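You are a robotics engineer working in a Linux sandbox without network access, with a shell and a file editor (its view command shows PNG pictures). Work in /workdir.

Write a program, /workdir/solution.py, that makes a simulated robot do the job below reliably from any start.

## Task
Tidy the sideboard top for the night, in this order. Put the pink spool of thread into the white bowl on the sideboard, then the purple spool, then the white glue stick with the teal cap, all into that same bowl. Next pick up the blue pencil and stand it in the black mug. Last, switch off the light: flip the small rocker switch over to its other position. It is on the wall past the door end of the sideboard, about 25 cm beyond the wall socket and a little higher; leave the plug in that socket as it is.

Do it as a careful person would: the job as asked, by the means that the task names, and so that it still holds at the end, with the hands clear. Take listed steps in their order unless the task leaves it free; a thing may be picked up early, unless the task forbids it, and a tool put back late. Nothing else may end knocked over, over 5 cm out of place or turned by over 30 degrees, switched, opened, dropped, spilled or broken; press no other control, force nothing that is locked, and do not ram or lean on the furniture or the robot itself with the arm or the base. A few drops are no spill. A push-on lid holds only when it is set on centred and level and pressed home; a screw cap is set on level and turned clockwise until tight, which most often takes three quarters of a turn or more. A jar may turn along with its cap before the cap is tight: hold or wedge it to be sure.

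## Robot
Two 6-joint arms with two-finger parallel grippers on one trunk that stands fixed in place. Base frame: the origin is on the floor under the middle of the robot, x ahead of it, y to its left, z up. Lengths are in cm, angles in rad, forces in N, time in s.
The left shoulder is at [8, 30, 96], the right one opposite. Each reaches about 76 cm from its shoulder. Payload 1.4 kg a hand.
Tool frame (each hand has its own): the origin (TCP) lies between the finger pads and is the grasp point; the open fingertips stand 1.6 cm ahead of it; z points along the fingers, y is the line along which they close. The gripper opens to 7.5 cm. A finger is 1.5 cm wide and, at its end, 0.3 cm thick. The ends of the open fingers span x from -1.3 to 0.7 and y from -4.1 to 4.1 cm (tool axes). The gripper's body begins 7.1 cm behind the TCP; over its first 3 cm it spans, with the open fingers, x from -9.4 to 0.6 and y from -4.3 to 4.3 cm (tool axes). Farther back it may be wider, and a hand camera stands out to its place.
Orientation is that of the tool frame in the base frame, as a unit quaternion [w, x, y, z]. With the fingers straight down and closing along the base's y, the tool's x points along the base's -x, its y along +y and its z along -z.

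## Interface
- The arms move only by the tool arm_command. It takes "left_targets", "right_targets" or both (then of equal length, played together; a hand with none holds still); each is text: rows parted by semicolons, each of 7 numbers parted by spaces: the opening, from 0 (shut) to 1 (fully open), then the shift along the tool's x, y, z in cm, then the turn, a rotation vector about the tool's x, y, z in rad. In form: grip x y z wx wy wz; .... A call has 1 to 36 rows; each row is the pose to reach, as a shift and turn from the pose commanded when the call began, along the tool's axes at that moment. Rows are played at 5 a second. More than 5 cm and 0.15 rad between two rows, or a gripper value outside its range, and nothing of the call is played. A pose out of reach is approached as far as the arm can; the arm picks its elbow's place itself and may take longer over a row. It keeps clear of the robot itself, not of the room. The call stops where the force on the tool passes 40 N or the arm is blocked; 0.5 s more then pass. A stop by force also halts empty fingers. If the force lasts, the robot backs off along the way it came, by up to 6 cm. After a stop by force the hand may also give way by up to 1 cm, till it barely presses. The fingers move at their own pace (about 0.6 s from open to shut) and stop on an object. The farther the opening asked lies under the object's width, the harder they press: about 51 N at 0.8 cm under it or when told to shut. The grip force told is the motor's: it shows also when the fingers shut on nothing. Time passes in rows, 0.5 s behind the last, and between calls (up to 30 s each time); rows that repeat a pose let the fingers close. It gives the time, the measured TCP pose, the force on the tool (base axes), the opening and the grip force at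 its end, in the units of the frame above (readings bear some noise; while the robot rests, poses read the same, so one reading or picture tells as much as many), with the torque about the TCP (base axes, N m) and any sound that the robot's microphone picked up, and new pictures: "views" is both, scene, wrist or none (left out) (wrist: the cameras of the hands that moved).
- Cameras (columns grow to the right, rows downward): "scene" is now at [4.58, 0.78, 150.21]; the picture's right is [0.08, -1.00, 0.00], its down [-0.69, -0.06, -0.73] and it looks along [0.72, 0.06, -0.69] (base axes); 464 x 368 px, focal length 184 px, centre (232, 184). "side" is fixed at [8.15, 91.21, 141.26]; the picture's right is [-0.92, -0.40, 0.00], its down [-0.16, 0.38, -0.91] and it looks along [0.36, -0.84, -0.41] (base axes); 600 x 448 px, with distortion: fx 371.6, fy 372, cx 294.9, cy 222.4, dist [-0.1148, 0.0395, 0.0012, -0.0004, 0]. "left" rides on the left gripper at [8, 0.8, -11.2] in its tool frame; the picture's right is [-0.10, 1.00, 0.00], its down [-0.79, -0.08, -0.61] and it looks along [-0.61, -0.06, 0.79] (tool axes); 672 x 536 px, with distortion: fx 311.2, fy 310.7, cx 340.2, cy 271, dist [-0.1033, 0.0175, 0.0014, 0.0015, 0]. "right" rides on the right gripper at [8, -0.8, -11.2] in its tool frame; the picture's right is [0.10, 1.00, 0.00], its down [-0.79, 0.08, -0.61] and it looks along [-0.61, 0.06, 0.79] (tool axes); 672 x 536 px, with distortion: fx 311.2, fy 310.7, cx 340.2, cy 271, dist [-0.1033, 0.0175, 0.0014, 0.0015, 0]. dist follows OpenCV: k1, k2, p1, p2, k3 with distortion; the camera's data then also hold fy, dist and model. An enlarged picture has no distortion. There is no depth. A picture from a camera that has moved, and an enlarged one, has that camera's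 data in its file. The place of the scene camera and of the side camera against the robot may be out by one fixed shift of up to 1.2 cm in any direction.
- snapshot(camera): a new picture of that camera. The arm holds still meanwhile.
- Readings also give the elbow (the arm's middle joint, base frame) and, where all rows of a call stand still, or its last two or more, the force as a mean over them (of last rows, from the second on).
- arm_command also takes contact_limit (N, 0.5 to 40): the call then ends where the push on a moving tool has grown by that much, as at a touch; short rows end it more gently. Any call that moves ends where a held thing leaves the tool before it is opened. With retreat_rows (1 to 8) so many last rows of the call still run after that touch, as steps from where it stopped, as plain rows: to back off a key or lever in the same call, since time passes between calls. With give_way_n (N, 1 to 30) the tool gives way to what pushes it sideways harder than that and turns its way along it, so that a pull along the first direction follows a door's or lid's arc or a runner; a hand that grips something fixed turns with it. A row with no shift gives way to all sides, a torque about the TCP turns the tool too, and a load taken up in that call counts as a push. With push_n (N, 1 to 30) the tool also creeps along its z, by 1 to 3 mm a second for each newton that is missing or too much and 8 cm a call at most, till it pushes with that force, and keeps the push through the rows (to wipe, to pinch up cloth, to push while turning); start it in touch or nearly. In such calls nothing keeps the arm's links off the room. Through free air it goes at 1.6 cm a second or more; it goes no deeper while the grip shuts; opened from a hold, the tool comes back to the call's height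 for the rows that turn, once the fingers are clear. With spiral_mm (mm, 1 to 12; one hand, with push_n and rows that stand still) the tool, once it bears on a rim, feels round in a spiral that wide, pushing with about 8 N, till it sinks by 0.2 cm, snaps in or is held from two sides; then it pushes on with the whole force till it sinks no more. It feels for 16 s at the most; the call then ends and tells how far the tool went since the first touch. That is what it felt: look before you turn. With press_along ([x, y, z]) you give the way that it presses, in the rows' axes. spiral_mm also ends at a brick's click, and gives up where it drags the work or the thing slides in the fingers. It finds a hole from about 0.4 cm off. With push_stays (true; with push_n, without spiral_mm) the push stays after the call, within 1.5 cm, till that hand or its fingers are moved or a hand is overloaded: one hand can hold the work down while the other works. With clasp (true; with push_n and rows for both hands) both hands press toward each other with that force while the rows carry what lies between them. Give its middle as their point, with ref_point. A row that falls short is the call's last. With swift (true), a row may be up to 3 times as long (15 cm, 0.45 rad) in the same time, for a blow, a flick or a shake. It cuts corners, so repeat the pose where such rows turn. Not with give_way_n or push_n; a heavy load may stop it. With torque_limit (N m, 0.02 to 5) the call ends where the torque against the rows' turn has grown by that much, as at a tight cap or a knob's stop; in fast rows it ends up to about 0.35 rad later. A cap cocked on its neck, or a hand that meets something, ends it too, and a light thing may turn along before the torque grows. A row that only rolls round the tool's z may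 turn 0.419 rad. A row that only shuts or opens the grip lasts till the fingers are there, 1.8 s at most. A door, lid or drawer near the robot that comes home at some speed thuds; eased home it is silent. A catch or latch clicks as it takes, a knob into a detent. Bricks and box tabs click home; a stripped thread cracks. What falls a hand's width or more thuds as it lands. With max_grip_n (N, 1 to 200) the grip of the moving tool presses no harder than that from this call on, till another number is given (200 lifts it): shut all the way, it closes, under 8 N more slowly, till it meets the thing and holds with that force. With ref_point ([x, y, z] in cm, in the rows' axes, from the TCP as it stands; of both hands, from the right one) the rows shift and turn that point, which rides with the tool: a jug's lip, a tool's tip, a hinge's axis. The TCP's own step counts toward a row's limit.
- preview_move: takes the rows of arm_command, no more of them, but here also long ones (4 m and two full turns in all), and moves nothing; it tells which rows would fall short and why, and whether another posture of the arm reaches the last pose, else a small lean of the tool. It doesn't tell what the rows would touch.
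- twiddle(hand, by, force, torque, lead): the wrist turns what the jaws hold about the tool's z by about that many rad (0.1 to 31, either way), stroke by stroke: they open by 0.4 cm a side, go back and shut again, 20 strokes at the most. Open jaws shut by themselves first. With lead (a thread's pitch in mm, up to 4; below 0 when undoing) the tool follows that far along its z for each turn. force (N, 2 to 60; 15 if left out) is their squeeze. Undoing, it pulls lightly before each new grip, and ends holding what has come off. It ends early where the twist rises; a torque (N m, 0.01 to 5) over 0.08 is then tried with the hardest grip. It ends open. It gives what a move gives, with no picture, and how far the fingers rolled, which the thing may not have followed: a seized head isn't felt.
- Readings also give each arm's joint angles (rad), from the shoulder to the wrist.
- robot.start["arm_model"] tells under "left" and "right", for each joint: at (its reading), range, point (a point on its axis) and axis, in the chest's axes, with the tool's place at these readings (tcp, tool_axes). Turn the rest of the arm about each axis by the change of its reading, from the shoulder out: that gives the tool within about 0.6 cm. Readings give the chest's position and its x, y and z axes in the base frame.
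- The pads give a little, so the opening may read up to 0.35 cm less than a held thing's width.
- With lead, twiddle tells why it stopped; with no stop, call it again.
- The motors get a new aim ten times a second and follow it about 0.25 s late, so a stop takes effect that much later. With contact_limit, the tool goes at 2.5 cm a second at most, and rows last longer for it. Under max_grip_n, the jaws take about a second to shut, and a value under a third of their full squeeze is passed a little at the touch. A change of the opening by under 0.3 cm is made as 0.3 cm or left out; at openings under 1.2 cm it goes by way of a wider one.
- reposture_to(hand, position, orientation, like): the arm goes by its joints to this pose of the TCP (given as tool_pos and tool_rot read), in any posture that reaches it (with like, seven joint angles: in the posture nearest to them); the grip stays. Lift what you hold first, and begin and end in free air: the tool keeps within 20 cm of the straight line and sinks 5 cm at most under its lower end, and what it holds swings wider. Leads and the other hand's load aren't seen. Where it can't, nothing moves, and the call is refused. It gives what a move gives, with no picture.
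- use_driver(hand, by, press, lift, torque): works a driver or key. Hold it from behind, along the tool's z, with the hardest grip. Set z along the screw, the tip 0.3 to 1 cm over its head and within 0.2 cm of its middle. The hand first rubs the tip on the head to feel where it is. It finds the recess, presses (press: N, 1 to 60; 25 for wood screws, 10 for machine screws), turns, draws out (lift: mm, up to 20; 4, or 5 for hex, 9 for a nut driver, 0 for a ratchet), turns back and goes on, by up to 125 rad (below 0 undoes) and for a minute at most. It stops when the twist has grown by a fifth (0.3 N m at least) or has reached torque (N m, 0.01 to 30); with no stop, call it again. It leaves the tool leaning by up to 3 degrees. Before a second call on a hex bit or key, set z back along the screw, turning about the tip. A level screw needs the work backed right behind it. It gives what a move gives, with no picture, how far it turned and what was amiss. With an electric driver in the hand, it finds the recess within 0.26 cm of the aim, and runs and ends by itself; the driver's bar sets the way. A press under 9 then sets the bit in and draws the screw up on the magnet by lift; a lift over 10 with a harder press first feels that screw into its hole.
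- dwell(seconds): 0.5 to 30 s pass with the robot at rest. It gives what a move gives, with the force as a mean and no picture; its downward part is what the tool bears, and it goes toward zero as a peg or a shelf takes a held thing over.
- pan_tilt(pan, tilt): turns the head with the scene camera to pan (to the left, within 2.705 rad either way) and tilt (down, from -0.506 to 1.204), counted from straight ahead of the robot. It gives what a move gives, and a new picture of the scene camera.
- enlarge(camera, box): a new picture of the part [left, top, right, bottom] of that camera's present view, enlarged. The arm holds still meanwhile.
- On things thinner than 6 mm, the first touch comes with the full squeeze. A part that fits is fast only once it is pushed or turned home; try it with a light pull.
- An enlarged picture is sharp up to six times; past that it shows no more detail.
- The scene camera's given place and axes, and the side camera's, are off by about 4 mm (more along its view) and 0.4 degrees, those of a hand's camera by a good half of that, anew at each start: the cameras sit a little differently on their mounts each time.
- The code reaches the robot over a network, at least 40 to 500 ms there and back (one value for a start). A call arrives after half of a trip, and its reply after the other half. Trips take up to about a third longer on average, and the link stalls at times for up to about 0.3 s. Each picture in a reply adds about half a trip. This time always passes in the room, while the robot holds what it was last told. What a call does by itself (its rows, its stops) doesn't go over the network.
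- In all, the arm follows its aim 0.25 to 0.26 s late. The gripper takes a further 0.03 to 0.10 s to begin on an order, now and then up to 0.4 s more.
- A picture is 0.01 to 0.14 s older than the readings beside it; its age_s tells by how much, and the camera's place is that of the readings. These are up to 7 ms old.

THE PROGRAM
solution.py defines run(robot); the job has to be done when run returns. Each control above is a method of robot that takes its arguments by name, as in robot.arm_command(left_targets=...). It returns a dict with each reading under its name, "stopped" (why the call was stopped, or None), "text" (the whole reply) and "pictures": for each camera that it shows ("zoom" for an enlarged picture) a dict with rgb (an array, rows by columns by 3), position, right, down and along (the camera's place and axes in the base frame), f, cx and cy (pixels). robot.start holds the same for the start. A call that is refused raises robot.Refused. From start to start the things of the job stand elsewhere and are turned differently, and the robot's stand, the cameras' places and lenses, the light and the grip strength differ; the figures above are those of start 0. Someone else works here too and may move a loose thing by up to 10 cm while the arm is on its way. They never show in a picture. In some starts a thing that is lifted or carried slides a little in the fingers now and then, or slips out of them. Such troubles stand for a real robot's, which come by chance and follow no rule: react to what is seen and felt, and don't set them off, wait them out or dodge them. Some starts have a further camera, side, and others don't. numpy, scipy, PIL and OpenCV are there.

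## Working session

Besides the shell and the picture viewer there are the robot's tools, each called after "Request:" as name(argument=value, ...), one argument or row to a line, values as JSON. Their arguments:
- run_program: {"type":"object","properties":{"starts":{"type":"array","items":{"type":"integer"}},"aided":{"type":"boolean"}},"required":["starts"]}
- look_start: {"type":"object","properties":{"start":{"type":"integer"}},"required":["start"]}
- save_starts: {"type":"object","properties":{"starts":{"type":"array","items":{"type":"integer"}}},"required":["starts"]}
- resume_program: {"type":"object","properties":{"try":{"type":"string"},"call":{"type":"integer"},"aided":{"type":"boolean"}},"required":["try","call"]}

Start 0 reads:
t: 0.0
left_tool_pos: [39.76, 30.26, 88.54]
left_tool_rot: [0.003, 0.0, 1.0, 0.003]
left_wrist_force: [0.3, -0.5, 0.4]
left_torque: [0.01, 0.01, 0.0]
left_opening: 7.5
left_finger_force: 0.2
left_joint angles: [-0.005, 0.464, 0.0, 1.63, 1.044, 1.576, -0.005]
left_elbow: [19.79, 30.1, 119.62]
right_tool_pos: [39.63, -29.95, 88.43]
right_tool_rot: [-0.002, -0.004, 1.0, -0.004]
right_wrist_force: [-0.6, -0.7, 0.0]
right_torque: [0.0, -0.03, 0.03]
right_opening: 7.5
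right_finger_force: 0.1
right_joint angles: [0.005, 0.468, 0.0, 1.628, 1.047, 1.58, -0.003]
right_elbow: [19.9, -29.89, 119.6]
chest position: [0.01, -0.02, 96.0]
chest axes: [[1.0, 0.0, 0.0], [0.0, 1.0, 0.0], [0.0, 0.0, 1.0]]
head pan, tilt: [0.084, 0.759]
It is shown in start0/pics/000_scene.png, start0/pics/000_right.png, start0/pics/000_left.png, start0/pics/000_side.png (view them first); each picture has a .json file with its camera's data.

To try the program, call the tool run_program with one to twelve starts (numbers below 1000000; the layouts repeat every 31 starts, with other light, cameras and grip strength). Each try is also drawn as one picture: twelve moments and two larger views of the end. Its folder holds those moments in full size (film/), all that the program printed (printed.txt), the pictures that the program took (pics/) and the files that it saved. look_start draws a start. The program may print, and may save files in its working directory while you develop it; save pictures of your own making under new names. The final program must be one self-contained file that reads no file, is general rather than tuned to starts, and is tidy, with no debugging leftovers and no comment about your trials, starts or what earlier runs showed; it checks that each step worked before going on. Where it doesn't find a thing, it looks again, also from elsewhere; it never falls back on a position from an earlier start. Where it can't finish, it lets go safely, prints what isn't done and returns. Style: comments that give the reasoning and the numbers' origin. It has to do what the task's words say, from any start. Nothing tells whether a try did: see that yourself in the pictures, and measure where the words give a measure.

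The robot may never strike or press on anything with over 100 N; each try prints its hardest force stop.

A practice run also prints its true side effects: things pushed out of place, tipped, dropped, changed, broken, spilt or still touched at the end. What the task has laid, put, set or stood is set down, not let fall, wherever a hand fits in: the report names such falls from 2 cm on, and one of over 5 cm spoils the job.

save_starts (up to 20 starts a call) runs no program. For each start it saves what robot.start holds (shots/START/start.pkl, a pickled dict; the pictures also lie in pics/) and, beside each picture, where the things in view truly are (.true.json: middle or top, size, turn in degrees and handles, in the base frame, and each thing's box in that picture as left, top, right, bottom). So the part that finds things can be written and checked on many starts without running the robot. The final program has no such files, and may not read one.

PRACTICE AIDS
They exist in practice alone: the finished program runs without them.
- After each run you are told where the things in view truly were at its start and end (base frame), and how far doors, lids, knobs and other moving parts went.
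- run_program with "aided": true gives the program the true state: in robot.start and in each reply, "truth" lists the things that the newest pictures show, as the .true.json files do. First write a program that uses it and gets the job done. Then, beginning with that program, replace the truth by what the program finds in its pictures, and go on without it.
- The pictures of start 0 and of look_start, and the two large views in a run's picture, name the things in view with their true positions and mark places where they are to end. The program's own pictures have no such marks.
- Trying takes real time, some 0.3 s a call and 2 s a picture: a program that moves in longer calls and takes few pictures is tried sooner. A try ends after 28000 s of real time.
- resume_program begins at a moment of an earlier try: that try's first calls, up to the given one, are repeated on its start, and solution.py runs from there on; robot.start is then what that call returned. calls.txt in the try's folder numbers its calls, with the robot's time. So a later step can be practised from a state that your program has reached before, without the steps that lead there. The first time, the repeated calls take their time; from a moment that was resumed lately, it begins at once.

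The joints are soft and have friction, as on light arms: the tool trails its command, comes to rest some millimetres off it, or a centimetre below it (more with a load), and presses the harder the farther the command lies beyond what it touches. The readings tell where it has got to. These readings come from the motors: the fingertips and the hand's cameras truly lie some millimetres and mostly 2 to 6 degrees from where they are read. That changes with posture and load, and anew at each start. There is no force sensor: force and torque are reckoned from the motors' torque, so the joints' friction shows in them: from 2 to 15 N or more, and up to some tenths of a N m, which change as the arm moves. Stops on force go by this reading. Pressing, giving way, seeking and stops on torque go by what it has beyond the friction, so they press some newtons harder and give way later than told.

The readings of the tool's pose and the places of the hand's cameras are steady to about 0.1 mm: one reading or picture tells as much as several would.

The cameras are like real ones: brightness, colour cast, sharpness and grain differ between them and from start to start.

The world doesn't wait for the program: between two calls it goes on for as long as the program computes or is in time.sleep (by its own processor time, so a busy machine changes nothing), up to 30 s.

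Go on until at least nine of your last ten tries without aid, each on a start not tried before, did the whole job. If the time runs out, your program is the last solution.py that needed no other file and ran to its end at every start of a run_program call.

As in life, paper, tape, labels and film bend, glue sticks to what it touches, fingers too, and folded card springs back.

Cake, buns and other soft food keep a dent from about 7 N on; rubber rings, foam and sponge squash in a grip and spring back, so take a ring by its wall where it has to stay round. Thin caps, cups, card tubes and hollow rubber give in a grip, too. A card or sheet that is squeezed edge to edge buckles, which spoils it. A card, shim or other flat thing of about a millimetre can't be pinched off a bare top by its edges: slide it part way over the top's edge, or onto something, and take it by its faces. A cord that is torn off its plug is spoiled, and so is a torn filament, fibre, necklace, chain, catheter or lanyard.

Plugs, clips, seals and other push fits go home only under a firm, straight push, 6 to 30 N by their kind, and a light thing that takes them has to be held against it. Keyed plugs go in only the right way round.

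```bash
cd /workdir; ls -laR . | head -50; cat start0/pics/*.json; nproc; free -g; python3 -V; pip list 2>/dev/null
```

```text
.:
total 16
drwxr-xr-x  4 agent agent 4096 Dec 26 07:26 .
drwxr-xr-x 22 root  root  4096 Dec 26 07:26 ..
drwxr-xr-x  2 agent agent 4096 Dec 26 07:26 pics
drwxr-xr-x  3 agent agent 4096 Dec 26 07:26 start0

./pics:
total 8
drwxr-xr-x 2 agent agent 4096 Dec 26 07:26 .
drwxr-xr-x 4 agent agent 4096 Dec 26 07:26 ..

./start0:
total 12
drwxr-xr-x 3 agent agent 4096 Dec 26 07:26 .
drwxr-xr-x 4 agent agent 4096 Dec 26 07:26 ..
drwxr-xr-x 2 agent agent 4096 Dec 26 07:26 pics

./start0/pics:
total 1540
drwxr-xr-x 2 agent agent   4096 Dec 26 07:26 .
drwxr-xr-x 3 agent agent   4096 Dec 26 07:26 ..
-rw-r--r-- 1 agent agent    273 Jan  1  1970 000_left.json
-rw-r--r-- 1 agent agent 513184 Jan  1  1970 000_left.png
-rw-r--r-- 1 agent agent    274 Jan  1  1970 000_right.json
-rw-r--r-- 1 agent agent 449649 Jan  1  1970 000_right.png
-rw-r--r-- 1 agent agent    191 Jan  1  1970 000_scene.json
-rw-r--r-- 1 agent agent 233594 Jan  1  1970 000_scene.png
-rw-r--r-- 1 agent agent    271 Jan  1  1970 000_side.json
-rw-r--r-- 1 agent agent 346925 Jan  1  1970 000_side.png
{"position": [31.7, 31.05, 99.61], "right": [0.0987, 0.9951, 0.0055], "down": [0.7837, -0.0811, 0.6158], "along": [0.6132, -0.0565, -0.7879], "f": 311.2, "cx": 340.2, "cy": 271.0, "fy": 310.7, "dist": [-0.1033, 0.0175, 0.0014, 0.0015, 0], "model": "radial", "age_s": 0.041}{"position": [31.77, -30.59, 99.59], "right": [-0.1056, 0.9944, -0.0081], "down": [0.7879, 0.0887, 0.6093], "along": [0.6066, 0.058, -0.7929], "f": 311.2, "cx": 340.2, "cy": 271.0, "fy": 310.7, "dist": [-0.1033, 0.0175, 0.0014, 0.0015, 0], "model": "radial", "age_s": 0.021}{"position": [4.58, 0.78, 150.21], "right": [0.084, -0.9965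, 0.0], "down": [-0.6856, -0.0578, -0.7257], "along": [0.7231, 0.061, -0.6881], "f": 183.5, "cx": 232.0, "cy": 184.0, "age_s": 0.02}{"position": [8.15, 91.21, 141.26], "right": [-0.9166, -0.3999, 0.0], "down": [-0.1639, 0.3758, -0.9121], "along": [0.3647, -0.836, -0.41], "f": 371.6, "cx": 294.9, "cy": 222.4, "fy": 372.0, "dist": [-0.1148, 0.0395, 0.0012, -0.0004, 0], "model": "radial", "age_s": 0.08}2
               total        used        free      shared  buff/cache   available
Mem:               3           0           3           0           0           3
Swap:              0           0           0
Python 3.13.15
```

View /workdir/start0/pics/000_scene.png

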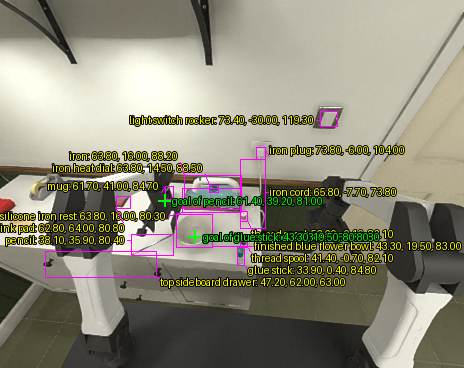

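View /workdir/start0/pics/000_right.png

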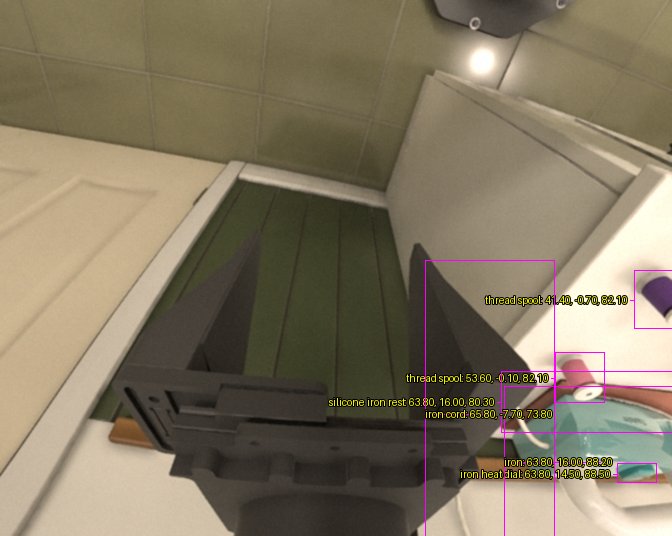

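View /workdir/start0/pics/000_left.png

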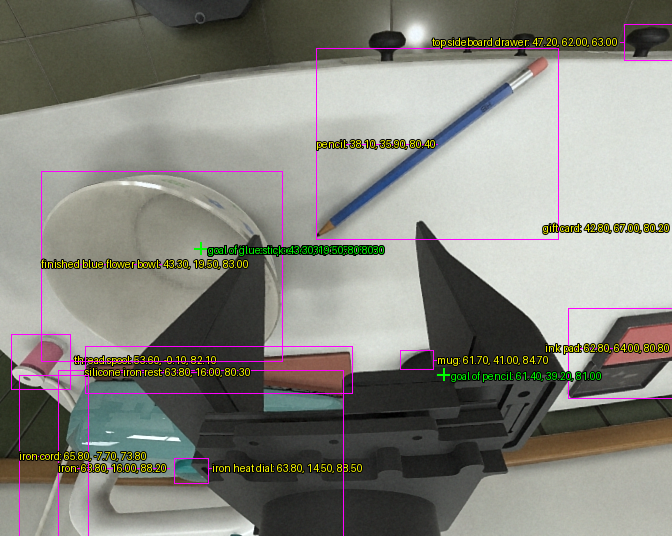

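View /workdir/start0/pics/000_side.png

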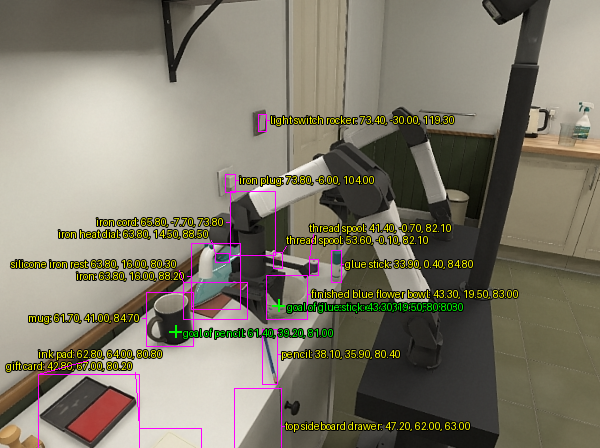

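Request:
save_starts(
  starts=[0,1,2,3,4,5,6,7,8,9,10,11,12,13,14,15,16,17,18,19],
)

```text
shots/0: start.pkl, pics/000_scene.true.json, pics/000_right.true.json, pics/000_left.true.json, pics/000_side.true.json
shots/1: start.pkl, pics/000_scene.true.json, pics/000_right.true.json, pics/000_left.true.json, pics/000_side.true.json
shots/2: start.pkl, pics/000_scene.true.json, pics/000_right.true.json, pics/000_left.true.json, pics/000_side.true.json
shots/3: start.pkl, pics/000_scene.true.json, pics/000_right.true.json, pics/000_left.true.json, pics/000_side.true.json
shots/4: start.pkl, pics/000_scene.true.json, pics/000_right.true.json, pics/000_left.true.json, pics/000_side.true.json
shots/5: start.pkl, pics/000_scene.true.json, pics/000_right.true.json, pics/000_left.true.json, pics/000_side.true.json
shots/6: start.pkl, pics/000_scene.true.json, pics/000_right.true.json, pics/000_left.true.json, pics/000_side.true.json
shots/7: start.pkl, pics/000_scene.true.json, pics/000_right.true.json, pics/000_left.true.json, pics/000_side.true.json
shots/8: start.pkl, pics/000_scene.true.json, pics/000_right.true.json, pics/000_left.true.json, pics/000_side.true.json
shots/9: start.pkl, pics/000_scene.true.json, pics/000_right.true.json, pics/000_left.true.json, pics/000_side.true.json
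shots/10: start.pkl, pics/000_scene.true.json, pics/000_right.true.json, pics/000_left.true.json, pics/000_side.true.json
shots/11: start.pkl, pics/000_scene.true.json, pics/000_right.true.json, pics/000_left.true.json, pics/000_side.true.json
shots/12: start.pkl, pics/000_scene.true.json, pics/000_right.true.json, pics/000_left.true.json, pics/000_side.true.json
shots/13: start.pkl, pics/000_scene.true.json, pics/000_right.true.json, pics/000_left.true.json, pics/000_side.true.json
shots/14: start.pkl, pics/000_scene.true.json, pics/000_right.true.json, pics/000_left.true.json, pics/000_side.true.json
shots/15: start.pkl, pics/000_scene.true.json, pics/000_right.true.json, pics/000_left.true.json, pics/000_side.true.json
shots/16: start.pkl, pics/000_scene.true.json, pics/000_right.true.json, pics/000_left.true.json, pics/000_side.true.json
shots/17: start.pkl, pics/000_scene.true.json, pics/000_right.true.json, pics/000_left.true.json, pics/000_side.true.json
shots/18: start.pkl, pics/000_scene.true.json, pics/000_right.true.json, pics/000_left.true.json, pics/000_side.true.json
shots/19: start.pkl, pics/000_scene.true.json, pics/000_right.true.json, pics/000_left.true.json, pics/000_side.true.json
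```

```bash
cd /workdir; ls shots/0 shots/0/pics; cat shots/0/pics/000_scene.true.json; echo; python3 -c "
import pickle,pprint
s=pickle.load(open('shots/0/start.pkl','rb'))
for k,v in s.items():
    if k=='pictures':
        for c,p in v.items(): print(c,{a:(b if a!='rgb' else b.shape) for a,b in p.items()})
    else: print(k,repr(v))
"; python3 -c "
import numpy,scipy,cv2,PIL;print(numpy.__version__,scipy.__version__,cv2.__version__,PIL.__version__)"; python3 -c "import matplotlib" ; python3 -c "import sklearn"; which gcc
```

```text
shots/0:
pics
start.pkl

shots/0/pics:
000_left.json
000_left.png
000_left.true.json
000_right.json
000_right.png
000_right.true.json
000_scene.json
000_scene.png
000_scene.true.json
000_side.json
000_side.png
000_side.true.json
{"time_s": 0.0, "things": [{"name": "thread spool", "centre": [53.6, -0.1, 82.1], "size": [2.8, 2.8, 4.3], "yaw": 79.0, "tilt": 0, "foot_top_z": [80.0, 84.3], "box": [240, 211, 247, 221]}, {"name": "finished blue flower bowl", "centre": [43.3, 19.5, 83.0], "size": [14.4, 14.0, 6.1], "yaw": 2.0, "tilt": 0, "foot_top_z": [80.0, 86.1], "box": [176, 214, 212, 247]}, {"name": "thread spool", "centre": [41.4, -0.7, 82.1], "size": [2.8, 2.8, 4.3], "yaw": 61.0, "tilt": 0, "foot_top_z": [80.0, 84.3], "box": [240, 235, 247, 247]}, {"name": "glue stick", "centre": [33.9, 0.4, 84.8], "size": [2.5, 2.4, 9.7], "yaw": -77.0, "tilt": 0, "foot_top_z": [80.0, 89.7], "box": [237, 246, 244, 265]}, {"name": "pencil", "centre": [38.1, 35.9, 80.4], "size": [17.2, 0.8, 0.8], "yaw": -53.0, "tilt": 0, "foot_top_z": [80.0, 80.8], "box": [131, 234, 173, 255]}, {"name": "mug", "centre": [61.7, 41.0, 84.7], "size": [11.6, 7.8, 9.5], "yaw": 82.0, "tilt": 0, "foot_top_z": [80.0, 89.5], "handles": [[62.4, 46.3, 85.5]], "box": [165, 186, 173, 199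]}, {"name": "light switch rocker", "centre": [73.4, -30.0, 119.3], "handles": [[73.4, -30.0, 117.3]], "moves": "turns", "axis": [0.0, -1.0, 0.0], "pivot": [73.5, -30.0, 119.3], "now": 7.0, "shut_open": [-7.0, 7.0], "box": [320, 111, 337, 126]}, {"name": "iron heat dial", "centre": [63.8, 14.5, 88.5], "handles": [[63.8, 14.5, 88.6]], "moves": "turns", "axis": [0.0, 0.0, -1.0], "pivot": [63.8, 14.5, 88.0], "now": 0.0, "shut_open": [0.0, 270.0], "box": [209, 185, 218, 192]}, {"name": "iron", "centre": [63.8, 16.0, 88.2], "size": [28.0, 11.5, 15.1], "yaw": -90.0, "tilt": 0, "foot_top_z": [80.6, 95.7], "handles": [[63.8, 15.0, 93.5]], "box": [184, 175, 241, 209]}, {"name": "silicone iron rest", "centre": [63.8, 16.0, 80.3], "size": [29.0, 13.5, 0.6], "yaw": -90.0, "tilt": 0, "foot_top_z": [80.0, 80.6], "box": [182, 188, 241, 212]}, {"name": "iron cord", "centre": [65.8, -7.7, 73.8], "corners": [[58.6, -10.3, 74.4], [58.6, -10.3, 73.6], [72.8, -5.8, 99.6], [63.8, 1.9, 85.6]], "top_z": 101.0, "box": [240, 159, 265, 228]}, {"name": "gift card", "centre": [42.8, 67.0, 80.2], "corners": [[38.6, 60.9, 80.0], [46.1, 60.4, 80.0], [47.0, 73.1, 80.0], [39.5, 73.6, 80.0]], "top_z": 80.3, "own_corners": [[39.5, 73.6, 80.0], [38.6, 60.9, 80.0], [46.1, 60.4, 80.0], [47.0, 73.1, 80.0]], "lies_open": 1.0}, {"name": "ink pad", "centre": [62.8, 64.0, 80.8], "size": [11.0, 14.4, 1.6], "yaw": -90.0, "tilt": 0, "foot_top_z": [80.0, 81.6], "box": [116, 196, 130, 208]}, {"name": "top sideboard drawer", "centre": [47.2, 62.0, 63.0], "handles": [[31.6, 62.0, 66.0]], "moves": "slides", "axis": [-1.0, 0.0, 0.0], "now": 0.0, "shut_open": [0.0, 30.8], "box": [45, 251, 156, 277]}, {"name": "iron plug", "centre": [73.8, -6.0, 104.0], "size": [3.6, 4.0, 4.3], "yaw": -90.0, "tilt": 90, "foot_top_z": [102.0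, 106.0], "box": [256, 147, 265, 159]}]}
stopped None
text 't: 0.0\nleft_tool_pos: [39.76, 30.26, 88.54]\nleft_tool_rot: [0.003, 0.0, 1.0, 0.003]\nleft_wrist_force: [0.3, -0.5, 0.4]\nleft_torque: [0.01, 0.01, 0.0]\nleft_opening: 7.5\nleft_finger_force: 0.2\nleft_joint angles: [-0.005, 0.464, 0.0, 1.63, 1.044, 1.576, -0.005]\nleft_elbow: [19.79, 30.1, 119.62]\nright_tool_pos: [39.63, -29.95, 88.43]\nright_tool_rot: [-0.002, -0.004, 1.0, -0.004]\nright_wrist_force: [-0.6, -0.7, 0.0]\nright_torque: [0.0, -0.03, 0.03]\nright_opening: 7.5\nright_finger_force: 0.1\nright_joint angles: [0.005, 0.468, 0.0, 1.628, 1.047, 1.58, -0.003]\nright_elbow: [19.9, -29.89, 119.6]\nchest position: [0.01, -0.02, 96.0]\nchest axes: [[1.0, 0.0, 0.0], [0.0, 1.0, 0.0], [0.0, 0.0, 1.0]]\nhead pan, tilt: [0.084, 0.759]'
t 0.0
left_tool_pos [39.76, 30.26, 88.54]
left_tool_rot [0.003, 0.0, 1.0, 0.003]
left_wrist_force [0.3, -0.5, 0.4]
left_torque [0.01, 0.01, 0.0]
left_opening 7.5
left_finger_force 0.2
left_joint angles [-0.005, 0.464, 0.0, 1.63, 1.044, 1.576, -0.005]
left_elbow [19.79, 30.1, 119.62]
right_tool_pos [39.63, -29.95, 88.43]
right_tool_rot [-0.002, -0.004, 1.0, -0.004]
right_wrist_force [-0.6, -0.7, 0.0]
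right_torque [0.0, -0.03, 0.03]
right_opening 7.5
right_finger_force 0.1
right_joint angles [0.005, 0.468, 0.0, 1.628, 1.047, 1.58, -0.003]
right_elbow [19.9, -29.89, 119.6]
chest position [0.01, -0.02, 96.0]
chest axes [[1.0, 0.0, 0.0], [0.0, 1.0, 0.0], [0.0, 0.0, 1.0]]
head pan, tilt [0.084, 0.759]
scene {'position': array([  4.58,   0.78, 150.21]), 'right': array([ 0.084 , -0.9965,  0.    ]), 'down': array([-0.6856, -0.0578, -0.7257]), 'along': array([ 0.7231,  0.061 , -0.6881]), 'f': 183.5, 'cx': 232.0, 'cy': 184.0, 'age_s': 0.02, 'rgb': (368, 464, 3)}
right {'position': array([ 31.77, -30.59,  99.59]), 'right': array([-0.1056,  0.9944, -0.0081]), 'down': array([0.7879, 0.0887, 0.6093]), 'along': array([ 0.6066,  0.058 , -0.7929]), 'f': 311.2, 'cx': 340.2, 'cy': 271.0, 'fy': 310.7, 'dist': array([-0.1033,  0.0175,  0.0014,  0.0015,  0.    ]), 'model': 'radial', 'age_s': 0.021, 'rgb': (536, 672, 3)}
left {'position': array([31.7 , 31.05, 99.61]), 'right': array([0.0987, 0.9951, 0.0055]), 'down': array([ 0.7837, -0.0811,  0.6158]), 'along': array([ 0.6132, -0.0565, -0.7879]), 'f': 311.2, 'cx': 340.2, 'cy': 271.0, 'fy': 310.7, 'dist': array([-0.1033,  0.0175,  0.0014,  0.0015,  0.    ]), 'model': 'radial', 'age_s': 0.041, 'rgb': (536, 672, 3)}
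side {'position': array([  8.15,  91.21, 141.26]), 'right': array([-0.9166, -0.3999,  0.    ]), 'down': array([-0.1639,  0.3758, -0.9121]), 'along': array([ 0.3647, -0.836 , -0.41  ]), 'f': 371.6, 'cx': 294.9, 'cy': 222.4, 'fy': 372.0, 'dist': array([-0.1148,  0.0395,  0.0012, -0.0004,  0.    ]), 'model': 'radial', 'age_s': 0.08, 'rgb': (448, 600, 3)}
arm_model {'left': {'at': [-0.00489, 0.46391, 0.0, 1.62926, 1.04318, 1.57551, -0.00541], 'range': [[-2.58309, 3.01942], [-1.53589, 2.05949], [0.0, 0.0], [0.03491, 3.05433], [-1.53589, 1.53589], [0.03491, 3.10669], [-2.05949, 2.05949]], 'point': [[6.0, 30.0, -4.09], [8.0, 30.01, 0.0], [8.0, 30.01, 0.0], [19.81, 30.06, 23.61], [44.04, 30.18, 16.58], [48.03, 30.2, 9.2], [44.09, 30.2, 5.65]], 'axis': [[0.0, 0.0, -1.0], [-0.0048, 1.0, 0.0], [0.0, 0.0, 0.0], [-0.0048, 1.0, 0.0], [-0.0048, 1.0, 0.0], [1.0, 0.0048, 0.0051], [-0.0051, -0.0047, 1.0]], 'slides': [False, False, False, False, False, False, False], 'tcp': [39.76, 30.26, -7.47], 'tool_axes': [[-1.0, 0.0005, -0.0051], [0.0005, 1.0, 0.0047], [0.0051, 0.0047, -1.0]]}, 'right': {'at': [0.00576, 0.46775, 0.0, 1.62926, 1.0472, 1.57935, -0.00279], 'range': [[-2.58309, 3.01942], [-1.53589, 2.05949], [0.0, 0.0], [0.03491, 3.05433], [-1.53589, 1.53589], [0.03491, 3.10669], [-2.05949, 2.05949]], 'point': [[6.0, -30.0, -4.09], [8.0, -29.99, 0.0], [8.0, -29.99, 0.0], [19.9, -29.92, 23.56], [44.1, -29.78, 16.45], [48.03, -29.76, 9.04], [44.07, -29.81, 5.52]], 'axis': [[0.0, 0.0, 1.0], [-0.0058, 1.0, 0.0], [0.0, 0.0, 0.0], [-0.0058, 1.0, 0.0], [-0.0058, 1.0, 0.0], [-1.0, -0.0058, 0.0026], [-0.0026, -0.0085, -1.0]], 'slides': [False, False, False, False, False, False, False], 'tcp': [39.64, -29.96, -7.57], 'tool_axes': [[-1.0, -0.0086, 0.0027], [-0.0086, 0.9999, -0.0085], [-0.0026, -0.0085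, -1.0]]}}
2.3.5 1.16.1 4.12.0 12.3.0Traceback (most recent call last):
  File "<string>", line 1, in <module>
    import matplotlib
ModuleNotFoundError: No module named 'matplotlib'
Traceback (most recent call last):
  File "<string>", line 1, in <module>
    import sklearn
ModuleNotFoundError: No module named 'sklearn'
which: no gcc in (/usr/local/sbin:/usr/local/bin:/usr/sbin:/usr/bin:/sbin:/bin)
```

Request:
save_starts(
  starts=[20,21,22,23,24,25,26,27,28,29,30,31,32,33,34,35,36,37,38,39],
)

```text
shots/20: start.pkl, pics/000_scene.true.json, pics/000_right.true.json, pics/000_left.true.json, pics/000_side.true.json
shots/21: start.pkl, pics/000_scene.true.json, pics/000_right.true.json, pics/000_left.true.json, pics/000_side.true.json
shots/22: start.pkl, pics/000_scene.true.json, pics/000_right.true.json, pics/000_left.true.json, pics/000_side.true.json
shots/23: start.pkl, pics/000_scene.true.json, pics/000_right.true.json, pics/000_left.true.json, pics/000_side.true.json
shots/24: start.pkl, pics/000_scene.true.json, pics/000_right.true.json, pics/000_left.true.json, pics/000_side.true.json
shots/25: start.pkl, pics/000_scene.true.json, pics/000_right.true.json, pics/000_left.true.json, pics/000_side.true.json
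shots/26: start.pkl, pics/000_scene.true.json, pics/000_right.true.json, pics/000_left.true.json, pics/000_side.true.json
shots/27: start.pkl, pics/000_scene.true.json, pics/000_right.true.json, pics/000_left.true.json, pics/000_side.true.json
shots/28: start.pkl, pics/000_scene.true.json, pics/000_right.true.json, pics/000_left.true.json, pics/000_side.true.json
shots/29: start.pkl, pics/000_scene.true.json, pics/000_right.true.json, pics/000_left.true.json, pics/000_side.true.json
shots/30: start.pkl, pics/000_scene.true.json, pics/000_right.true.json, pics/000_left.true.json, pics/000_side.true.json
shots/31: start.pkl, pics/000_scene.true.json, pics/000_right.true.json, pics/000_left.true.json, pics/000_side.true.json
shots/32: start.pkl, pics/000_scene.true.json, pics/000_right.true.json, pics/000_left.true.json, pics/000_side.true.json
shots/33: start.pkl, pics/000_scene.true.json, pics/000_right.true.json, pics/000_left.true.json, pics/000_side.true.json
shots/34: start.pkl, pics/000_scene.true.json, pics/000_right.true.json, pics/000_left.true.json, pics/000_side.true.json
shots/35: start.pkl, pics/000_scene.true.json, pics/000_right.true.json, pics/000_left.true.json, pics/000_side.true.json
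shots/36: start.pkl, pics/000_scene.true.json, pics/000_right.true.json, pics/000_left.true.json, pics/000_side.true.json
shots/37: start.pkl, pics/000_scene.true.json, pics/000_right.true.json, pics/000_left.true.json, pics/000_side.true.json
shots/38: start.pkl, pics/000_scene.true.json, pics/000_right.true.json, pics/000_left.true.json, pics/000_side.true.json
shots/39: start.pkl, pics/000_scene.true.json, pics/000_right.true.json, pics/000_left.true.json, pics/000_side.true.json
```

```bash
cd /workdir; cat > tab.py <<'E'
import json,glob,pickle,sys
for s in range(40):
    T={}
    for c in ['scene','side','left','right']:
        try: d=json.load(open(f'shots/{s}/pics/000_{c}.true.json'))
        except: continue
        for t in d['things']:
            T[(t['name'],tuple(t['centre']))]=t
    st=pickle.load(open(f'shots/{s}/start.pkl','rb'))
    print(s,list(st['pictures']),st['left_tool_pos'],st['right_tool_pos'],st['head pan, tilt'],st['pictures']['scene']['f'],st['pictures']['left']['f'])
    for (n,c),t in T.items():
        if n in('iron heat dial','silicone iron rest','top sideboard drawer','iron cord'): continue
        print('    ',n,c,t.get('size'),t.get('yaw'),t.get('tilt'),t.get('now',''),t.get('axis',''),t.get('handles',''))
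E
python3 tab.py | head -150
```

```text
0 ['scene', 'right', 'left', 'side'] [39.76, 30.26, 88.54] [39.63, -29.95, 88.43] [0.084, 0.759] 183.5 311.2
     thread spool (53.6, -0.1, 82.1) [2.8, 2.8, 4.3] 79.0 0   
     finished blue flower bowl (43.3, 19.5, 83.0) [14.4, 14.0, 6.1] 2.0 0   
     thread spool (41.4, -0.7, 82.1) [2.8, 2.8, 4.3] 61.0 0   
     glue stick (33.9, 0.4, 84.8) [2.5, 2.4, 9.7] -77.0 0   
     pencil (38.1, 35.9, 80.4) [17.2, 0.8, 0.8] -53.0 0   
     mug (61.7, 41.0, 84.7) [11.6, 7.8, 9.5] 82.0 0   [[62.4, 46.3, 85.5]]
     light switch rocker (73.4, -30.0, 119.3) None None None 7.0 [0.0, -1.0, 0.0] [[73.4, -30.0, 117.3]]
     iron (63.8, 16.0, 88.2) [28.0, 11.5, 15.1] -90.0 0   [[63.8, 15.0, 93.5]]
     gift card (42.8, 67.0, 80.2) None None None   
     ink pad (62.8, 64.0, 80.8) [11.0, 14.4, 1.6] -90.0 0   
     iron plug (73.8, -6.0, 104.0) [3.6, 4.0, 4.3] -90.0 90   
1 ['scene', 'right', 'left', 'side'] [39.77, 29.73, 88.59] [39.75, -29.96, 88.45] [0.131, 0.792] 196.7 311.2
     thread spool (49.1, 2.5, 82.1) [2.8, 2.8, 4.3] 62.0 0   
     finished blue flower bowl (42.8, 15.8, 83.0) [14.4, 14.0, 6.1] 3.0 0   
     thread spool (43.8, 4.8, 82.1) [2.8, 2.8, 4.3] -26.0 0   
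     glue stick (33.2, 2.7, 84.8) [2.5, 2.4, 9.7] 89.0 0   
     pencil (32.5, 25.9, 80.4) [17.2, 0.8, 0.8] 86.0 0   
     mug (41.8, 41.4, 84.7) [11.6, 7.8, 9.5] 177.0 0   [[36.5, 41.7, 85.5]]
     light switch rocker (68.4, -30.0, 119.3) None None None 7.0 [0.0, -1.0, 0.0] [[68.4, -30.0, 117.3]]
     iron (58.8, 16.0, 88.2) [28.0, 11.5, 15.1] -90.0 0   [[58.8, 15.0, 93.5]]
     ink pad (57.8, 64.0, 80.8) [11.0, 14.4, 1.6] -90.0 0   
     iron plug (68.8, -6.0, 104.0) [3.6, 4.0, 4.3] -90.0 90   
2 ['scene', 'right', 'left', 'side'] [39.78, 30.03, 88.63] [39.46, -30.3, 88.47] [-0.082, 0.82] 237.2 311.2
     thread spool (56.3, -13.0, 82.1) [2.8, 2.8, 4.3] -148.0 0   
     finished blue flower bowl (54.0, 5.0, 83.0) [14.4, 14.0, 6.1] 90.0 0   
     thread spool (40.0, -3.9, 82.1) [2.8, 2.8, 4.3] 145.0 0   
     glue stick (42.0, -13.9, 84.8) [2.5, 2.4, 9.7] 132.0 0   
     pencil (41.8, 26.0, 80.4) [17.2, 0.8, 0.8] -119.0 0   
     mug (57.1, 31.1, 84.7) [11.6, 7.8, 9.5] 123.0 0   [[54.2, 35.6, 85.5]]
     light switch rocker (78.4, -40.0, 119.3) None None None 7.0 [0.0, -1.0, 0.0] [[78.4, -40.0, 117.3]]
     gift card (47.8, 57.0, 80.2) None None None   
     ink pad (67.8, 54.0, 80.8) [11.0, 14.4, 1.6] -90.0 0   
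     iron (68.8, 6.0, 88.2) [28.0, 11.5, 15.1] -90.0 0   [[68.8, 5.0, 93.5]]
     iron plug (78.8, -16.0, 104.0) [3.6, 4.0, 4.3] -90.0 90   
3 ['scene', 'right', 'left', 'side'] [39.78, 30.04, 88.5] [39.93, -30.26, 88.43] [0.04, 0.806] 207.5 311.2
     thread spool (37.2, -7.3, 82.1) [2.8, 2.8, 4.3] 98.0 0   
     finished blue flower bowl (46.1, 11.7, 83.0) [14.4, 14.0, 6.1] -100.0 0   
     thread spool (43.8, -0.9, 82.1) [2.8, 2.8, 4.3] 66.0 0   
     glue stick (50.5, -5.1, 84.8) [2.5, 2.4, 9.7] -168.0 0   
     pencil (34.0, 18.1, 80.4) [17.2, 0.8, 0.8] 88.0 0   
     mug (46.5, 35.1, 84.7) [11.6, 7.8, 9.5] -143.0 0   [[42.2, 31.9, 85.5]]
     light switch rocker (73.4, -35.0, 119.3) None None None 7.0 [0.0, -1.0, 0.0] [[73.4, -35.0, 117.3]]
     iron (63.8, 11.0, 88.2) [28.0, 11.5, 15.1] -90.0 0   [[63.8, 10.0, 93.5]]
     gift card (42.8, 62.0, 80.2) None None None   
     ink pad (62.8, 59.0, 80.8) [11.0, 14.4, 1.6] -90.0 0   
     iron plug (73.8, -11.0, 104.0) [3.6, 4.0, 4.3] -90.0 90   
4 ['scene', 'right', 'left', 'side'] [39.38, 29.95, 89.1] [39.88, -29.97, 88.48] [0.04, 0.897] 225.0 311.2
     thread spool (53.8, -2.4, 82.1) [2.8, 2.8, 4.3] -87.0 0   
     finished blue flower bowl (49.0, 10.0, 83.0) [14.4, 14.0, 6.1] 90.0 0   
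     thread spool (36.0, -9.2, 82.1) [2.8, 2.8, 4.3] 113.0 0   
     glue stick (45.3, -4.3, 84.8) [2.5, 2.4, 9.7] -140.0 0   
     pencil (40.2, 28.9, 80.4) [17.2, 0.8, 0.8] -27.0 0   
     mug (47.0, 42.4, 84.7) [11.6, 7.8, 9.5] 93.0 0   [[46.7, 47.7, 85.5]]
     light switch rocker (73.4, -35.0, 119.3) None None None 7.0 [0.0, -1.0, 0.0] [[73.4, -35.0, 117.3]]
     iron (63.8, 11.0, 88.2) [28.0, 11.5, 15.1] -90.0 0   [[63.8, 10.0, 93.5]]
     gift card (42.8, 62.0, 80.2) None None None   
     ink pad (62.8, 59.0, 80.8) [11.0, 14.4, 1.6] -90.0 0   
     iron plug (73.8, -11.0, 104.0) [3.6, 4.0, 4.3] -90.0 90   
5 ['scene', 'right', 'left', 'side'] [39.73, 30.31, 88.53] [39.65, -30.26, 88.46] [-0.08, 0.904] 215.9 311.2
     thread spool (34.4, -4.6, 82.1) [2.8, 2.8, 4.3] 68.0 0   
     finished blue flower bowl (41.3, 7.7, 83.0) [14.4, 14.0, 6.1] -165.0 0   
     thread spool (40.4, -12.9, 82.1) [2.8, 2.8, 4.3] -141.0 0   
     glue stick (29.1, -6.7, 84.8) [2.5, 2.4, 9.7] -64.0 0   
     pencil (35.9, 28.0, 80.4) [17.2, 0.8, 0.8] -106.0 0   
     mug (47.6, 33.7, 84.7) [11.6, 7.8, 9.5] -135.0 0   [[43.8, 30.0, 85.5]]
     light switch rocker (68.4, -40.0, 119.3) None None None 7.0 [0.0, -1.0, 0.0] [[68.4, -40.0, 117.3]]
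     gift card (37.8, 57.0, 80.2) None None None   
     ink pad (57.8, 54.0, 80.8) [11.0, 14.4, 1.6] -90.0 0   
     iron (58.8, 6.0, 88.2) [28.0, 11.5, 15.1] -90.0 0   [[58.8, 5.0, 93.5]]
     iron plug (68.8, -16.0, 104.0) [3.6, 4.0, 4.3] -90.0 90   
     craft stamp (59.8, 66.0, 83.9) [6.2, 3.2, 7.8] -90.0 0   
6 ['scene', 'right', 'left', 'side'] [39.66, 30.28, 88.46] [39.7, -30.18, 88.44] [-0.051, 0.752] 238.0 311.2
     thread spool (45.3, -6.0, 82.1) [2.8, 2.8, 4.3] 40.0 0   
     finished blue flower bowl (52.4, 13.7, 83.0) [14.4, 14.0, 6.1] -89.0 0   
     thread spool (47.8, 1.7, 82.1) [2.8, 2.8, 4.3] -59.0 0   
     glue stick (40.5, 15.0, 84.8) [2.5, 2.4, 9.7] 69.0 0   
     pencil (42.9, 29.4, 80.4) [17.2, 0.8, 0.8] -54.0 0   
     mug (62.4, 33.5, 84.7) [11.6, 7.8, 9.5] 143.0 0   [[58.1, 36.7, 85.5]]
     light switch rocker (78.4, -35.0, 119.3) None None None 7.0 [0.0, -1.0, 0.0] [[78.4, -35.0, 117.3]]
     gift card (47.8, 62.0, 80.2) None None None   
     iron (68.8, 11.0, 88.2) [28.0, 11.5, 15.1] -90.0 0   [[68.8, 10.0, 93.5]]
     ink pad (67.8, 59.0, 80.8) [11.0, 14.4, 1.6] -90.0 0   
7 ['scene', 'right', 'left', 'side'] [39.7, 30.34, 88.48] [39.71, -30.2, 88.47] [-0.098, 0.937] 197.3 311.2
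     thread spool (35.6, -14.6, 82.1) [2.8, 2.8, 4.3] -24.0 0   
     finished blue flower bowl (44.0, 5.0, 83.0) [14.4, 14.0, 6.1] 90.0 0   
     thread spool (33.5, -5.6, 82.1) [2.8, 2.8, 4.3] 103.0 0   
     glue stick (29.5, 8.5, 84.8) [2.5, 2.4, 9.7] -68.0 0   
     pencil (34.3, 26.7, 80.4) [17.2, 0.8, 0.8] -75.0 0   
     mug (49.8, 30.3, 84.7) [11.6, 7.8, 9.5] -78.0 0   [[50.9, 25.1, 85.5]]
     light switch rocker (68.4, -40.0, 119.3) None None None 7.0 [0.0, -1.0, 0.0] [[68.4, -40.0, 117.3]]
     gift card (37.8, 57.0, 80.2) None None None   
     ink pad (57.8, 54.0, 80.8) [11.0, 14.4, 1.6] -90.0 0   
     iron (58.8, 6.0, 88.2) [28.0, 11.5, 15.1] -90.0 0   [[58.8, 5.0, 93.5]]
     iron plug (68.8, -16.0, 104.0) [3.6, 4.0, 4.3] -90.0 90   
     craft stamp (59.8, 66.0, 83.9) [6.2, 3.2, 7.8] -90.0 0   
8 ['scene', 'right', 'left', 'side'] [39.84, 29.98, 88.54] [39.65, -30.33, 88.45] [0.077, 0.908] 241.0 311.2
     thread spool (48.6, -1.3, 82.1) [2.8, 2.8, 4.3] 69.0 0   
     finished blue flower bowl (43.8, 12.5, 83.0) [14.4, 14.0, 6.1] -89.0 0   
     thread spool (43.3, -0.5, 82.1) [2.8, 2.8, 4.3] 140.0 0   
     glue stick (29.8, 16.4, 84.8) [2.5, 2.4, 9.7] -158.0 0   
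     pencil (37.7, 38.0, 80.4) [17.2, 0.8, 0.8] -81.0 0   
     mug (49.8, 44.4, 84.7) [11.6, 7.8, 9.5] 110.0 0   [[47.9, 49.4, 85.5]]
     light switch rocker (68.4, -30.0, 119.3) None None None 7.0 [0.0, -1.0, 0.0] [[68.4, -30.0, 117.3]]
     iron (58.8, 16.0, 88.2) [28.0, 11.5, 15.1] -90.0 0   [[58.8, 15.0, 93.5]]
     gift card (37.8, 67.0, 80.2) None None None   
     ink pad (57.8, 64.0, 80.8) [11.0, 14.4, 1.6] -90.0 0   
     iron plug (68.8, -6.0, 104.0) [3.6, 4.0, 4.3] -90.0 90   
9 ['scene', 'right', 'left', 'side'] [39.85, 30.11, 88.51] [39.72, -30.25, 88.41] [0.11, 0.689] 193.6 311.2
     thread spool (42.5, 0.2, 82.1) [2.8, 2.8, 4.3] 175.0 0   
     finished blue flower bowl (53.8, 12.0, 83.0) [14.4, 14.0, 6.1] -91.0 0   
     thread spool (53.5, -2.0, 82.1) [2.8, 2.8, 4.3] -62.0 0   
     glue stick (44.9, -4.9, 84.8) [2.5, 2.4, 9.7] 122.0 0   
     pencil (44.0, 28.5, 80.4) [17.2, 0.8, 0.8] 15.0 0   
     mug (56.3, 42.1, 84.7) [11.6, 7.8, 9.5] 168.0 0   [[51.0, 43.2, 85.5]]
     light switch rocker (78.4, -30.0, 119.3) None None None 7.0 [0.0, -1.0, 0.0] [[78.4, -30.0, 117.3]]
     iron (68.8, 16.0, 88.2) [28.0, 11.5, 15.1] -90.0 0   [[68.8, 15.0, 93.5]]
     gift card (47.8, 67.0, 80.2) None None None   
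     ink pad (67.8, 64.0, 80.8) [11.0, 14.4, 1.6] -90.0 0   
10 ['scene', 'right', 'left', 'side'] [39.6, 29.75, 89.54] [39.61, -30.13, 88.43] [-0.035, 0.84] 217.5 311.2
     thread spool (51.3, -7.4, 82.1) [2.8, 2.8, 4.3] -120.0 0   
     finished blue flower bowl (54.0, 5.0, 83.0) [14.4, 14.0, 6.1] 90.0 0   
     thread spool (40.9, -10.9, 82.1) [2.8, 2.8, 4.3] -171.0 0   
     glue stick (41.3, -2.9, 84.8) [2.5, 2.4, 9.7] 158.0 0   
     pencil (41.6, 10.6, 80.4) [17.2, 0.8, 0.8] -104.0 0   
     mug (50.9, 35.4, 84.7) [11.6, 7.8, 9.5] 166.0 0   [[45.7, 36.8, 85.5]]
     light switch rocker (78.4, -40.0, 119.3) None None None 7.0 [0.0, -1.0, 0.0] [[78.4, -40.0, 117.3]]
     gift card (47.8, 57.0, 80.2) None None None   
     ink pad (67.8, 54.0, 80.8) [11.0, 14.4, 1.6] -90.0 0   
     iron (68.8, 6.0, 88.2) [28.0, 11.5, 15.1] -90.0 0   [[68.8, 5.0, 93.5]]
     iron plug (78.8, -16.0, 104.0) [3.6, 4.0, 4.3] -90.0 90   
11 ['scene', 'right', 'left', 'side'] [39.43, 30.29, 88.67] [39.35, -30.27, 88.44] [-0.042, 0.909] 222.6 311.2
     thread spool (39.2, -3.2, 82.1) [2.8, 2.8, 4.3] 18.0 0   
     finished blue flower bowl (44.0, 10.0, 83.0) [14.4, 14.0, 6.1] 90.0 0   
     thread spool (30.4, -10.6, 82.1) [2.8, 2.8, 4.3] 14.0 0   
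     glue stick (41.3, -8.1, 84.8) [2.5, 2.4, 9.7] -63.0 0   
     pencil (38.5, 31.2, 80.4) [17.2, 0.8, 0.8] 94.0 0   
     mug (59.7, 32.2, 84.7) [11.6, 7.8, 9.5] 16.0 0   [[64.9, 33.7, 85.5]]
     light switch rocker (68.4, -35.0, 119.3) None None None 7.0 [0.0, -1.0, 0.0] [[68.4, -35.0, 117.3]]
     iron (58.8, 11.0, 88.2) [28.0, 11.5, 15.1] -90.0 0   [[58.8, 10.0, 93.5]]
     gift card (37.8, 62.0, 80.2) None None None   
     ink pad (57.8, 59.0, 80.8) [11.0, 14.4, 1.6] -90.0 0   
     iron plug (68.8, -11.0, 104.0) [3.6, 4.0, 4.3] -90.0 90   
12 ['scene', 'right', 'left', 'side'] [39.88, 29.88, 88.52] [39.72, -29.99, 88.49] [-0.007, 0.798] 202.6 311.2
     thread spool (43.0, 4.8, 82.1) [2.8, 2.8, 4.3] 164.0 0   
     finished blue flower bowl (44.0, 15.0, 83.0) [14.4, 14.0, 6.1] 90.0 0   
     thread spool (44.8, -5.8, 82.1) [2.8, 2.8, 4.3] 43.0 0   
     glue stick (32.2, 15.2, 84.8) [2.5, 2.4, 9.7] 106.0 0   
     pencil (39.6, 35.9, 80.4) [17.2, 0.8, 0.8] 86.0 0   
     mug (56.8, 38.7, 84.7) [11.6, 7.8, 9.5] 134.0 0   [[53.1, 42.6, 85.5]]Traceback (most recent call last):
  File "/workdir/tab.py", line 13, in <module>
    print('    ',n,c,t.get('size'),t.get('yaw'),t.get('tilt'),t.get('now',''),t.get('axis',''),t.get('handles',''))
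    ~~~~~^^^^^^^^^^^^^^^^^^^^^^^^^^^^^^^^^^^^^^^^^^^^^^^^^^^^^^^^^^^^^^^^^^^^^^^^^^^^^^^^^^^^^^^^^^^^^^^^^^^^^^^^^^
BrokenPipeError: [Errno 32] Broken pipe
```

```bash
cd /workdir; cat > tab.py <<'E'
import json,glob,pickle,sys
import numpy as np, cv2
def truth(s):
    T={}
    for c in ['scene','side','left','right']:
        try: d=json.load(open(f'shots/{s}/pics/000_{c}.true.json'))
        except: continue
        for t in d['things']:
            T[(t['name'],tuple(t['centre']))]=t
    return list(T.values())
if __name__=='__main__':
  ims=[]
  for s in range(32):
    T=truth(s)
    st=pickle.load(open(f'shots/{s}/start.pkl','rb'))
    sw=[t for t in T if 'rocker' in t['name']]
    print(s,'side' in st['pictures'],st['left_tool_pos'][2],[(t['centre'],t['now']) for t in sw],st['pictures']['scene']['f'],st['pictures']['left']['f'],st['pictures']['left']['rgb'].shape,[t['name'] for t in T if t.get('tilt') and 'plug' not in t['name']], st['chest position'])
    im=np.full((250,330,3),255,np.uint8);k=4
    P=lambda x,y:(int((57-y)*k),int((80-x)*k))
    first=True
    for t in T:
        x,y,z=t['centre'];n=t['name']
        if 'spool' in n: cv2.circle(im,P(x,y),int(1.4*k),(180,105,255) if first else (160,0,100),-1);first=False
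        if 'bowl' in n: cv2.circle(im,P(x,y),int(7.1*k),(100,100,100),1)
        if 'glue' in n: cv2.circle(im,P(x,y),int(1.25*k),(160,160,0),-1)
        if n=='mug':
            h=t['handles'][0];cv2.circle(im,P(x-(h[0]-x)*.35,y-(h[1]-y)*.35),int(3.9*k),(0,0,0),2);cv2.line(im,P(x,y),P(h[0],h[1]),(0,0,0),2)
        if n=='pencil':
            a=np.radians(t['yaw']);d=8.6*np.array([np.cos(a),np.sin(a)]);cv2.line(im,P(x-d[0],y-d[1]),P(x+d[0],y+d[1]),(255,0,0),2);cv2.circle(im,P(x+d[0],y+d[1]),3,(0,0,255),-1)
        if n=='iron':
            cv2.rectangle(im,P(x-5.75,y-14),P(x+5.75,y+14),(150,150,0),1)
            cv2.rectangle(im,P(x-32,y-22),P(x+12,y+60),(0,150,0),1)
    cv2.putText(im,str(s),(5,20),0,.6,(0,0,0),2);cv2.rectangle(im,(0,0),(329,249),(0,0,0),1)
    ims.append(im)
  cv2.imwrite('layouts.png',np.vstack([np.hstack(ims[i*6:i*6+6]) if i<5 else np.hstack(ims[30:32]+[ims[0]*0]*4) for i in range(6)]))
E
python3 tab.py
```

```text
0 True 88.54 [([73.4, -30.0, 119.3], 7.0)] 183.5 311.2 (536, 672, 3) [] [0.01, -0.02, 96.0]
1 True 88.59 [([68.4, -30.0, 119.3], 7.0)] 196.7 311.2 (536, 672, 3) [] [-0.01, -0.01, 95.99]
2 True 88.63 [([78.4, -40.0, 119.3], 7.0)] 237.2 311.2 (536, 672, 3) [] [-0.0, 0.0, 95.98]
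3 True 88.5 [([73.4, -35.0, 119.3], 7.0)] 207.5 311.2 (536, 672, 3) [] [-0.0, 0.01, 96.0]
4 True 89.1 [([73.4, -35.0, 119.3], 7.0)] 225.0 311.2 (536, 672, 3) [] [0.01, -0.01, 95.99]
5 True 88.53 [([68.4, -40.0, 119.3], 7.0)] 215.9 311.2 (536, 672, 3) [] [-0.0, 0.01, 96.0]
6 True 88.46 [([78.4, -35.0, 119.3], 7.0)] 238.0 311.2 (536, 672, 3) [] [-0.01, -0.01, 96.0]
7 True 88.48 [([68.4, -40.0, 119.3], 7.0)] 197.3 311.2 (536, 672, 3) [] [0.0, -0.0, 96.01]
8 True 88.54 [([68.4, -30.0, 119.3], 7.0)] 241.0 311.2 (536, 672, 3) [] [0.01, -0.0, 96.01]
9 True 88.51 [([78.4, -30.0, 119.3], 7.0)] 193.6 311.2 (536, 672, 3) [] [0.01, -0.02, 95.99]
10 True 89.54 [([78.4, -40.0, 119.3], 7.0)] 217.5 311.2 (536, 672, 3) [] [-0.01, 0.01, 96.0]
11 True 88.67 [([68.4, -35.0, 119.3], 7.0)] 222.6 311.2 (536, 672, 3) [] [-0.01, 0.0, 95.99]
12 True 88.52 [([68.4, -30.0, 119.3], 7.0)] 202.6 311.2 (536, 672, 3) [] [0.02, -0.01, 95.99]
13 True 88.48 [([73.4, -35.0, 119.3], 7.0)] 211.5 311.2 (536, 672, 3) [] [-0.0, -0.02, 96.01]
14 True 88.48 [([73.4, -30.0, 119.3], 7.0)] 209.5 311.2 (536, 672, 3) [] [0.02, 0.01, 96.0]
15 True 88.51 [([78.4, -30.0, 119.3], 7.0)] 173.6 311.2 (536, 672, 3) [] [0.02, 0.02, 95.99]
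16 True 88.55 [([68.4, -30.0, 119.3], 7.0)] 224.4 311.2 (536, 672, 3) [] [0.0, -0.01, 95.99]
17 True 88.55 [([73.4, -40.0, 119.3], 7.0)] 173.9 311.2 (536, 672, 3) [] [-0.0, 0.01, 96.01]
18 True 88.47 [([73.4, -40.0, 119.3], 7.0)] 221.1 311.2 (536, 672, 3) [] [-0.01, -0.02, 96.01]
19 True 88.52 [([78.4, -35.0, 119.3], 7.0)] 195.8 311.2 (536, 672, 3) [] [0.0, 0.01, 96.01]
20 True 88.55 [([73.4, -30.0, 119.3], 7.0)] 228.5 311.2 (536, 672, 3) ['pencil'] [-0.01, 0.0, 96.02]
21 True 88.49 [([68.4, -35.0, 119.3], 7.0)] 199.5 311.2 (536, 672, 3) [] [0.01, 0.0, 95.99]
22 True 89.04 [([68.4, -35.0, 119.3], 7.0)] 196.7 311.2 (536, 672, 3) [] [0.01, -0.02, 96.02]
23 True 88.48 [([73.4, -40.0, 119.3], 7.0)] 219.6 311.2 (536, 672, 3) [] [0.0, -0.0, 96.01]
24 True 88.56 [([78.4, -30.0, 119.3], 7.0)] 208.6 311.2 (536, 672, 3) ['pencil'] [-0.0, -0.02, 96.0]
25 True 88.51 [([73.4, -30.0, 119.3], 7.0)] 192.3 311.2 (536, 672, 3) [] [-0.01, -0.0, 96.0]
26 True 88.54 [([73.4, -35.0, 119.3], 7.0)] 178.1 311.2 (536, 672, 3) [] [0.0, -0.0, 95.98]
27 True 88.48 [([73.4, -35.0, 119.3], 7.0)] 189.3 311.2 (536, 672, 3) [] [-0.0, 0.01, 95.99]
28 True 88.62 [([78.4, -35.0, 119.3], 7.0)] 196.0 311.2 (536, 672, 3) [] [0.01, -0.0, 95.99]
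29 True 88.5 [([78.4, -30.0, 119.3], 7.0)] 197.9 311.2 (536, 672, 3) [] [-0.02, 0.01, 96.01]
30 True 88.44 [([68.4, -35.0, 119.3], 7.0)] 210.9 311.2 (536, 672, 3) [] [-0.0, 0.01, 96.01]
31 True 88.56 [([73.4, -30.0, 119.3], 7.0)] 174.0 311.2 (536, 672, 3) [] [0.01, 0.0, 96.0]
```

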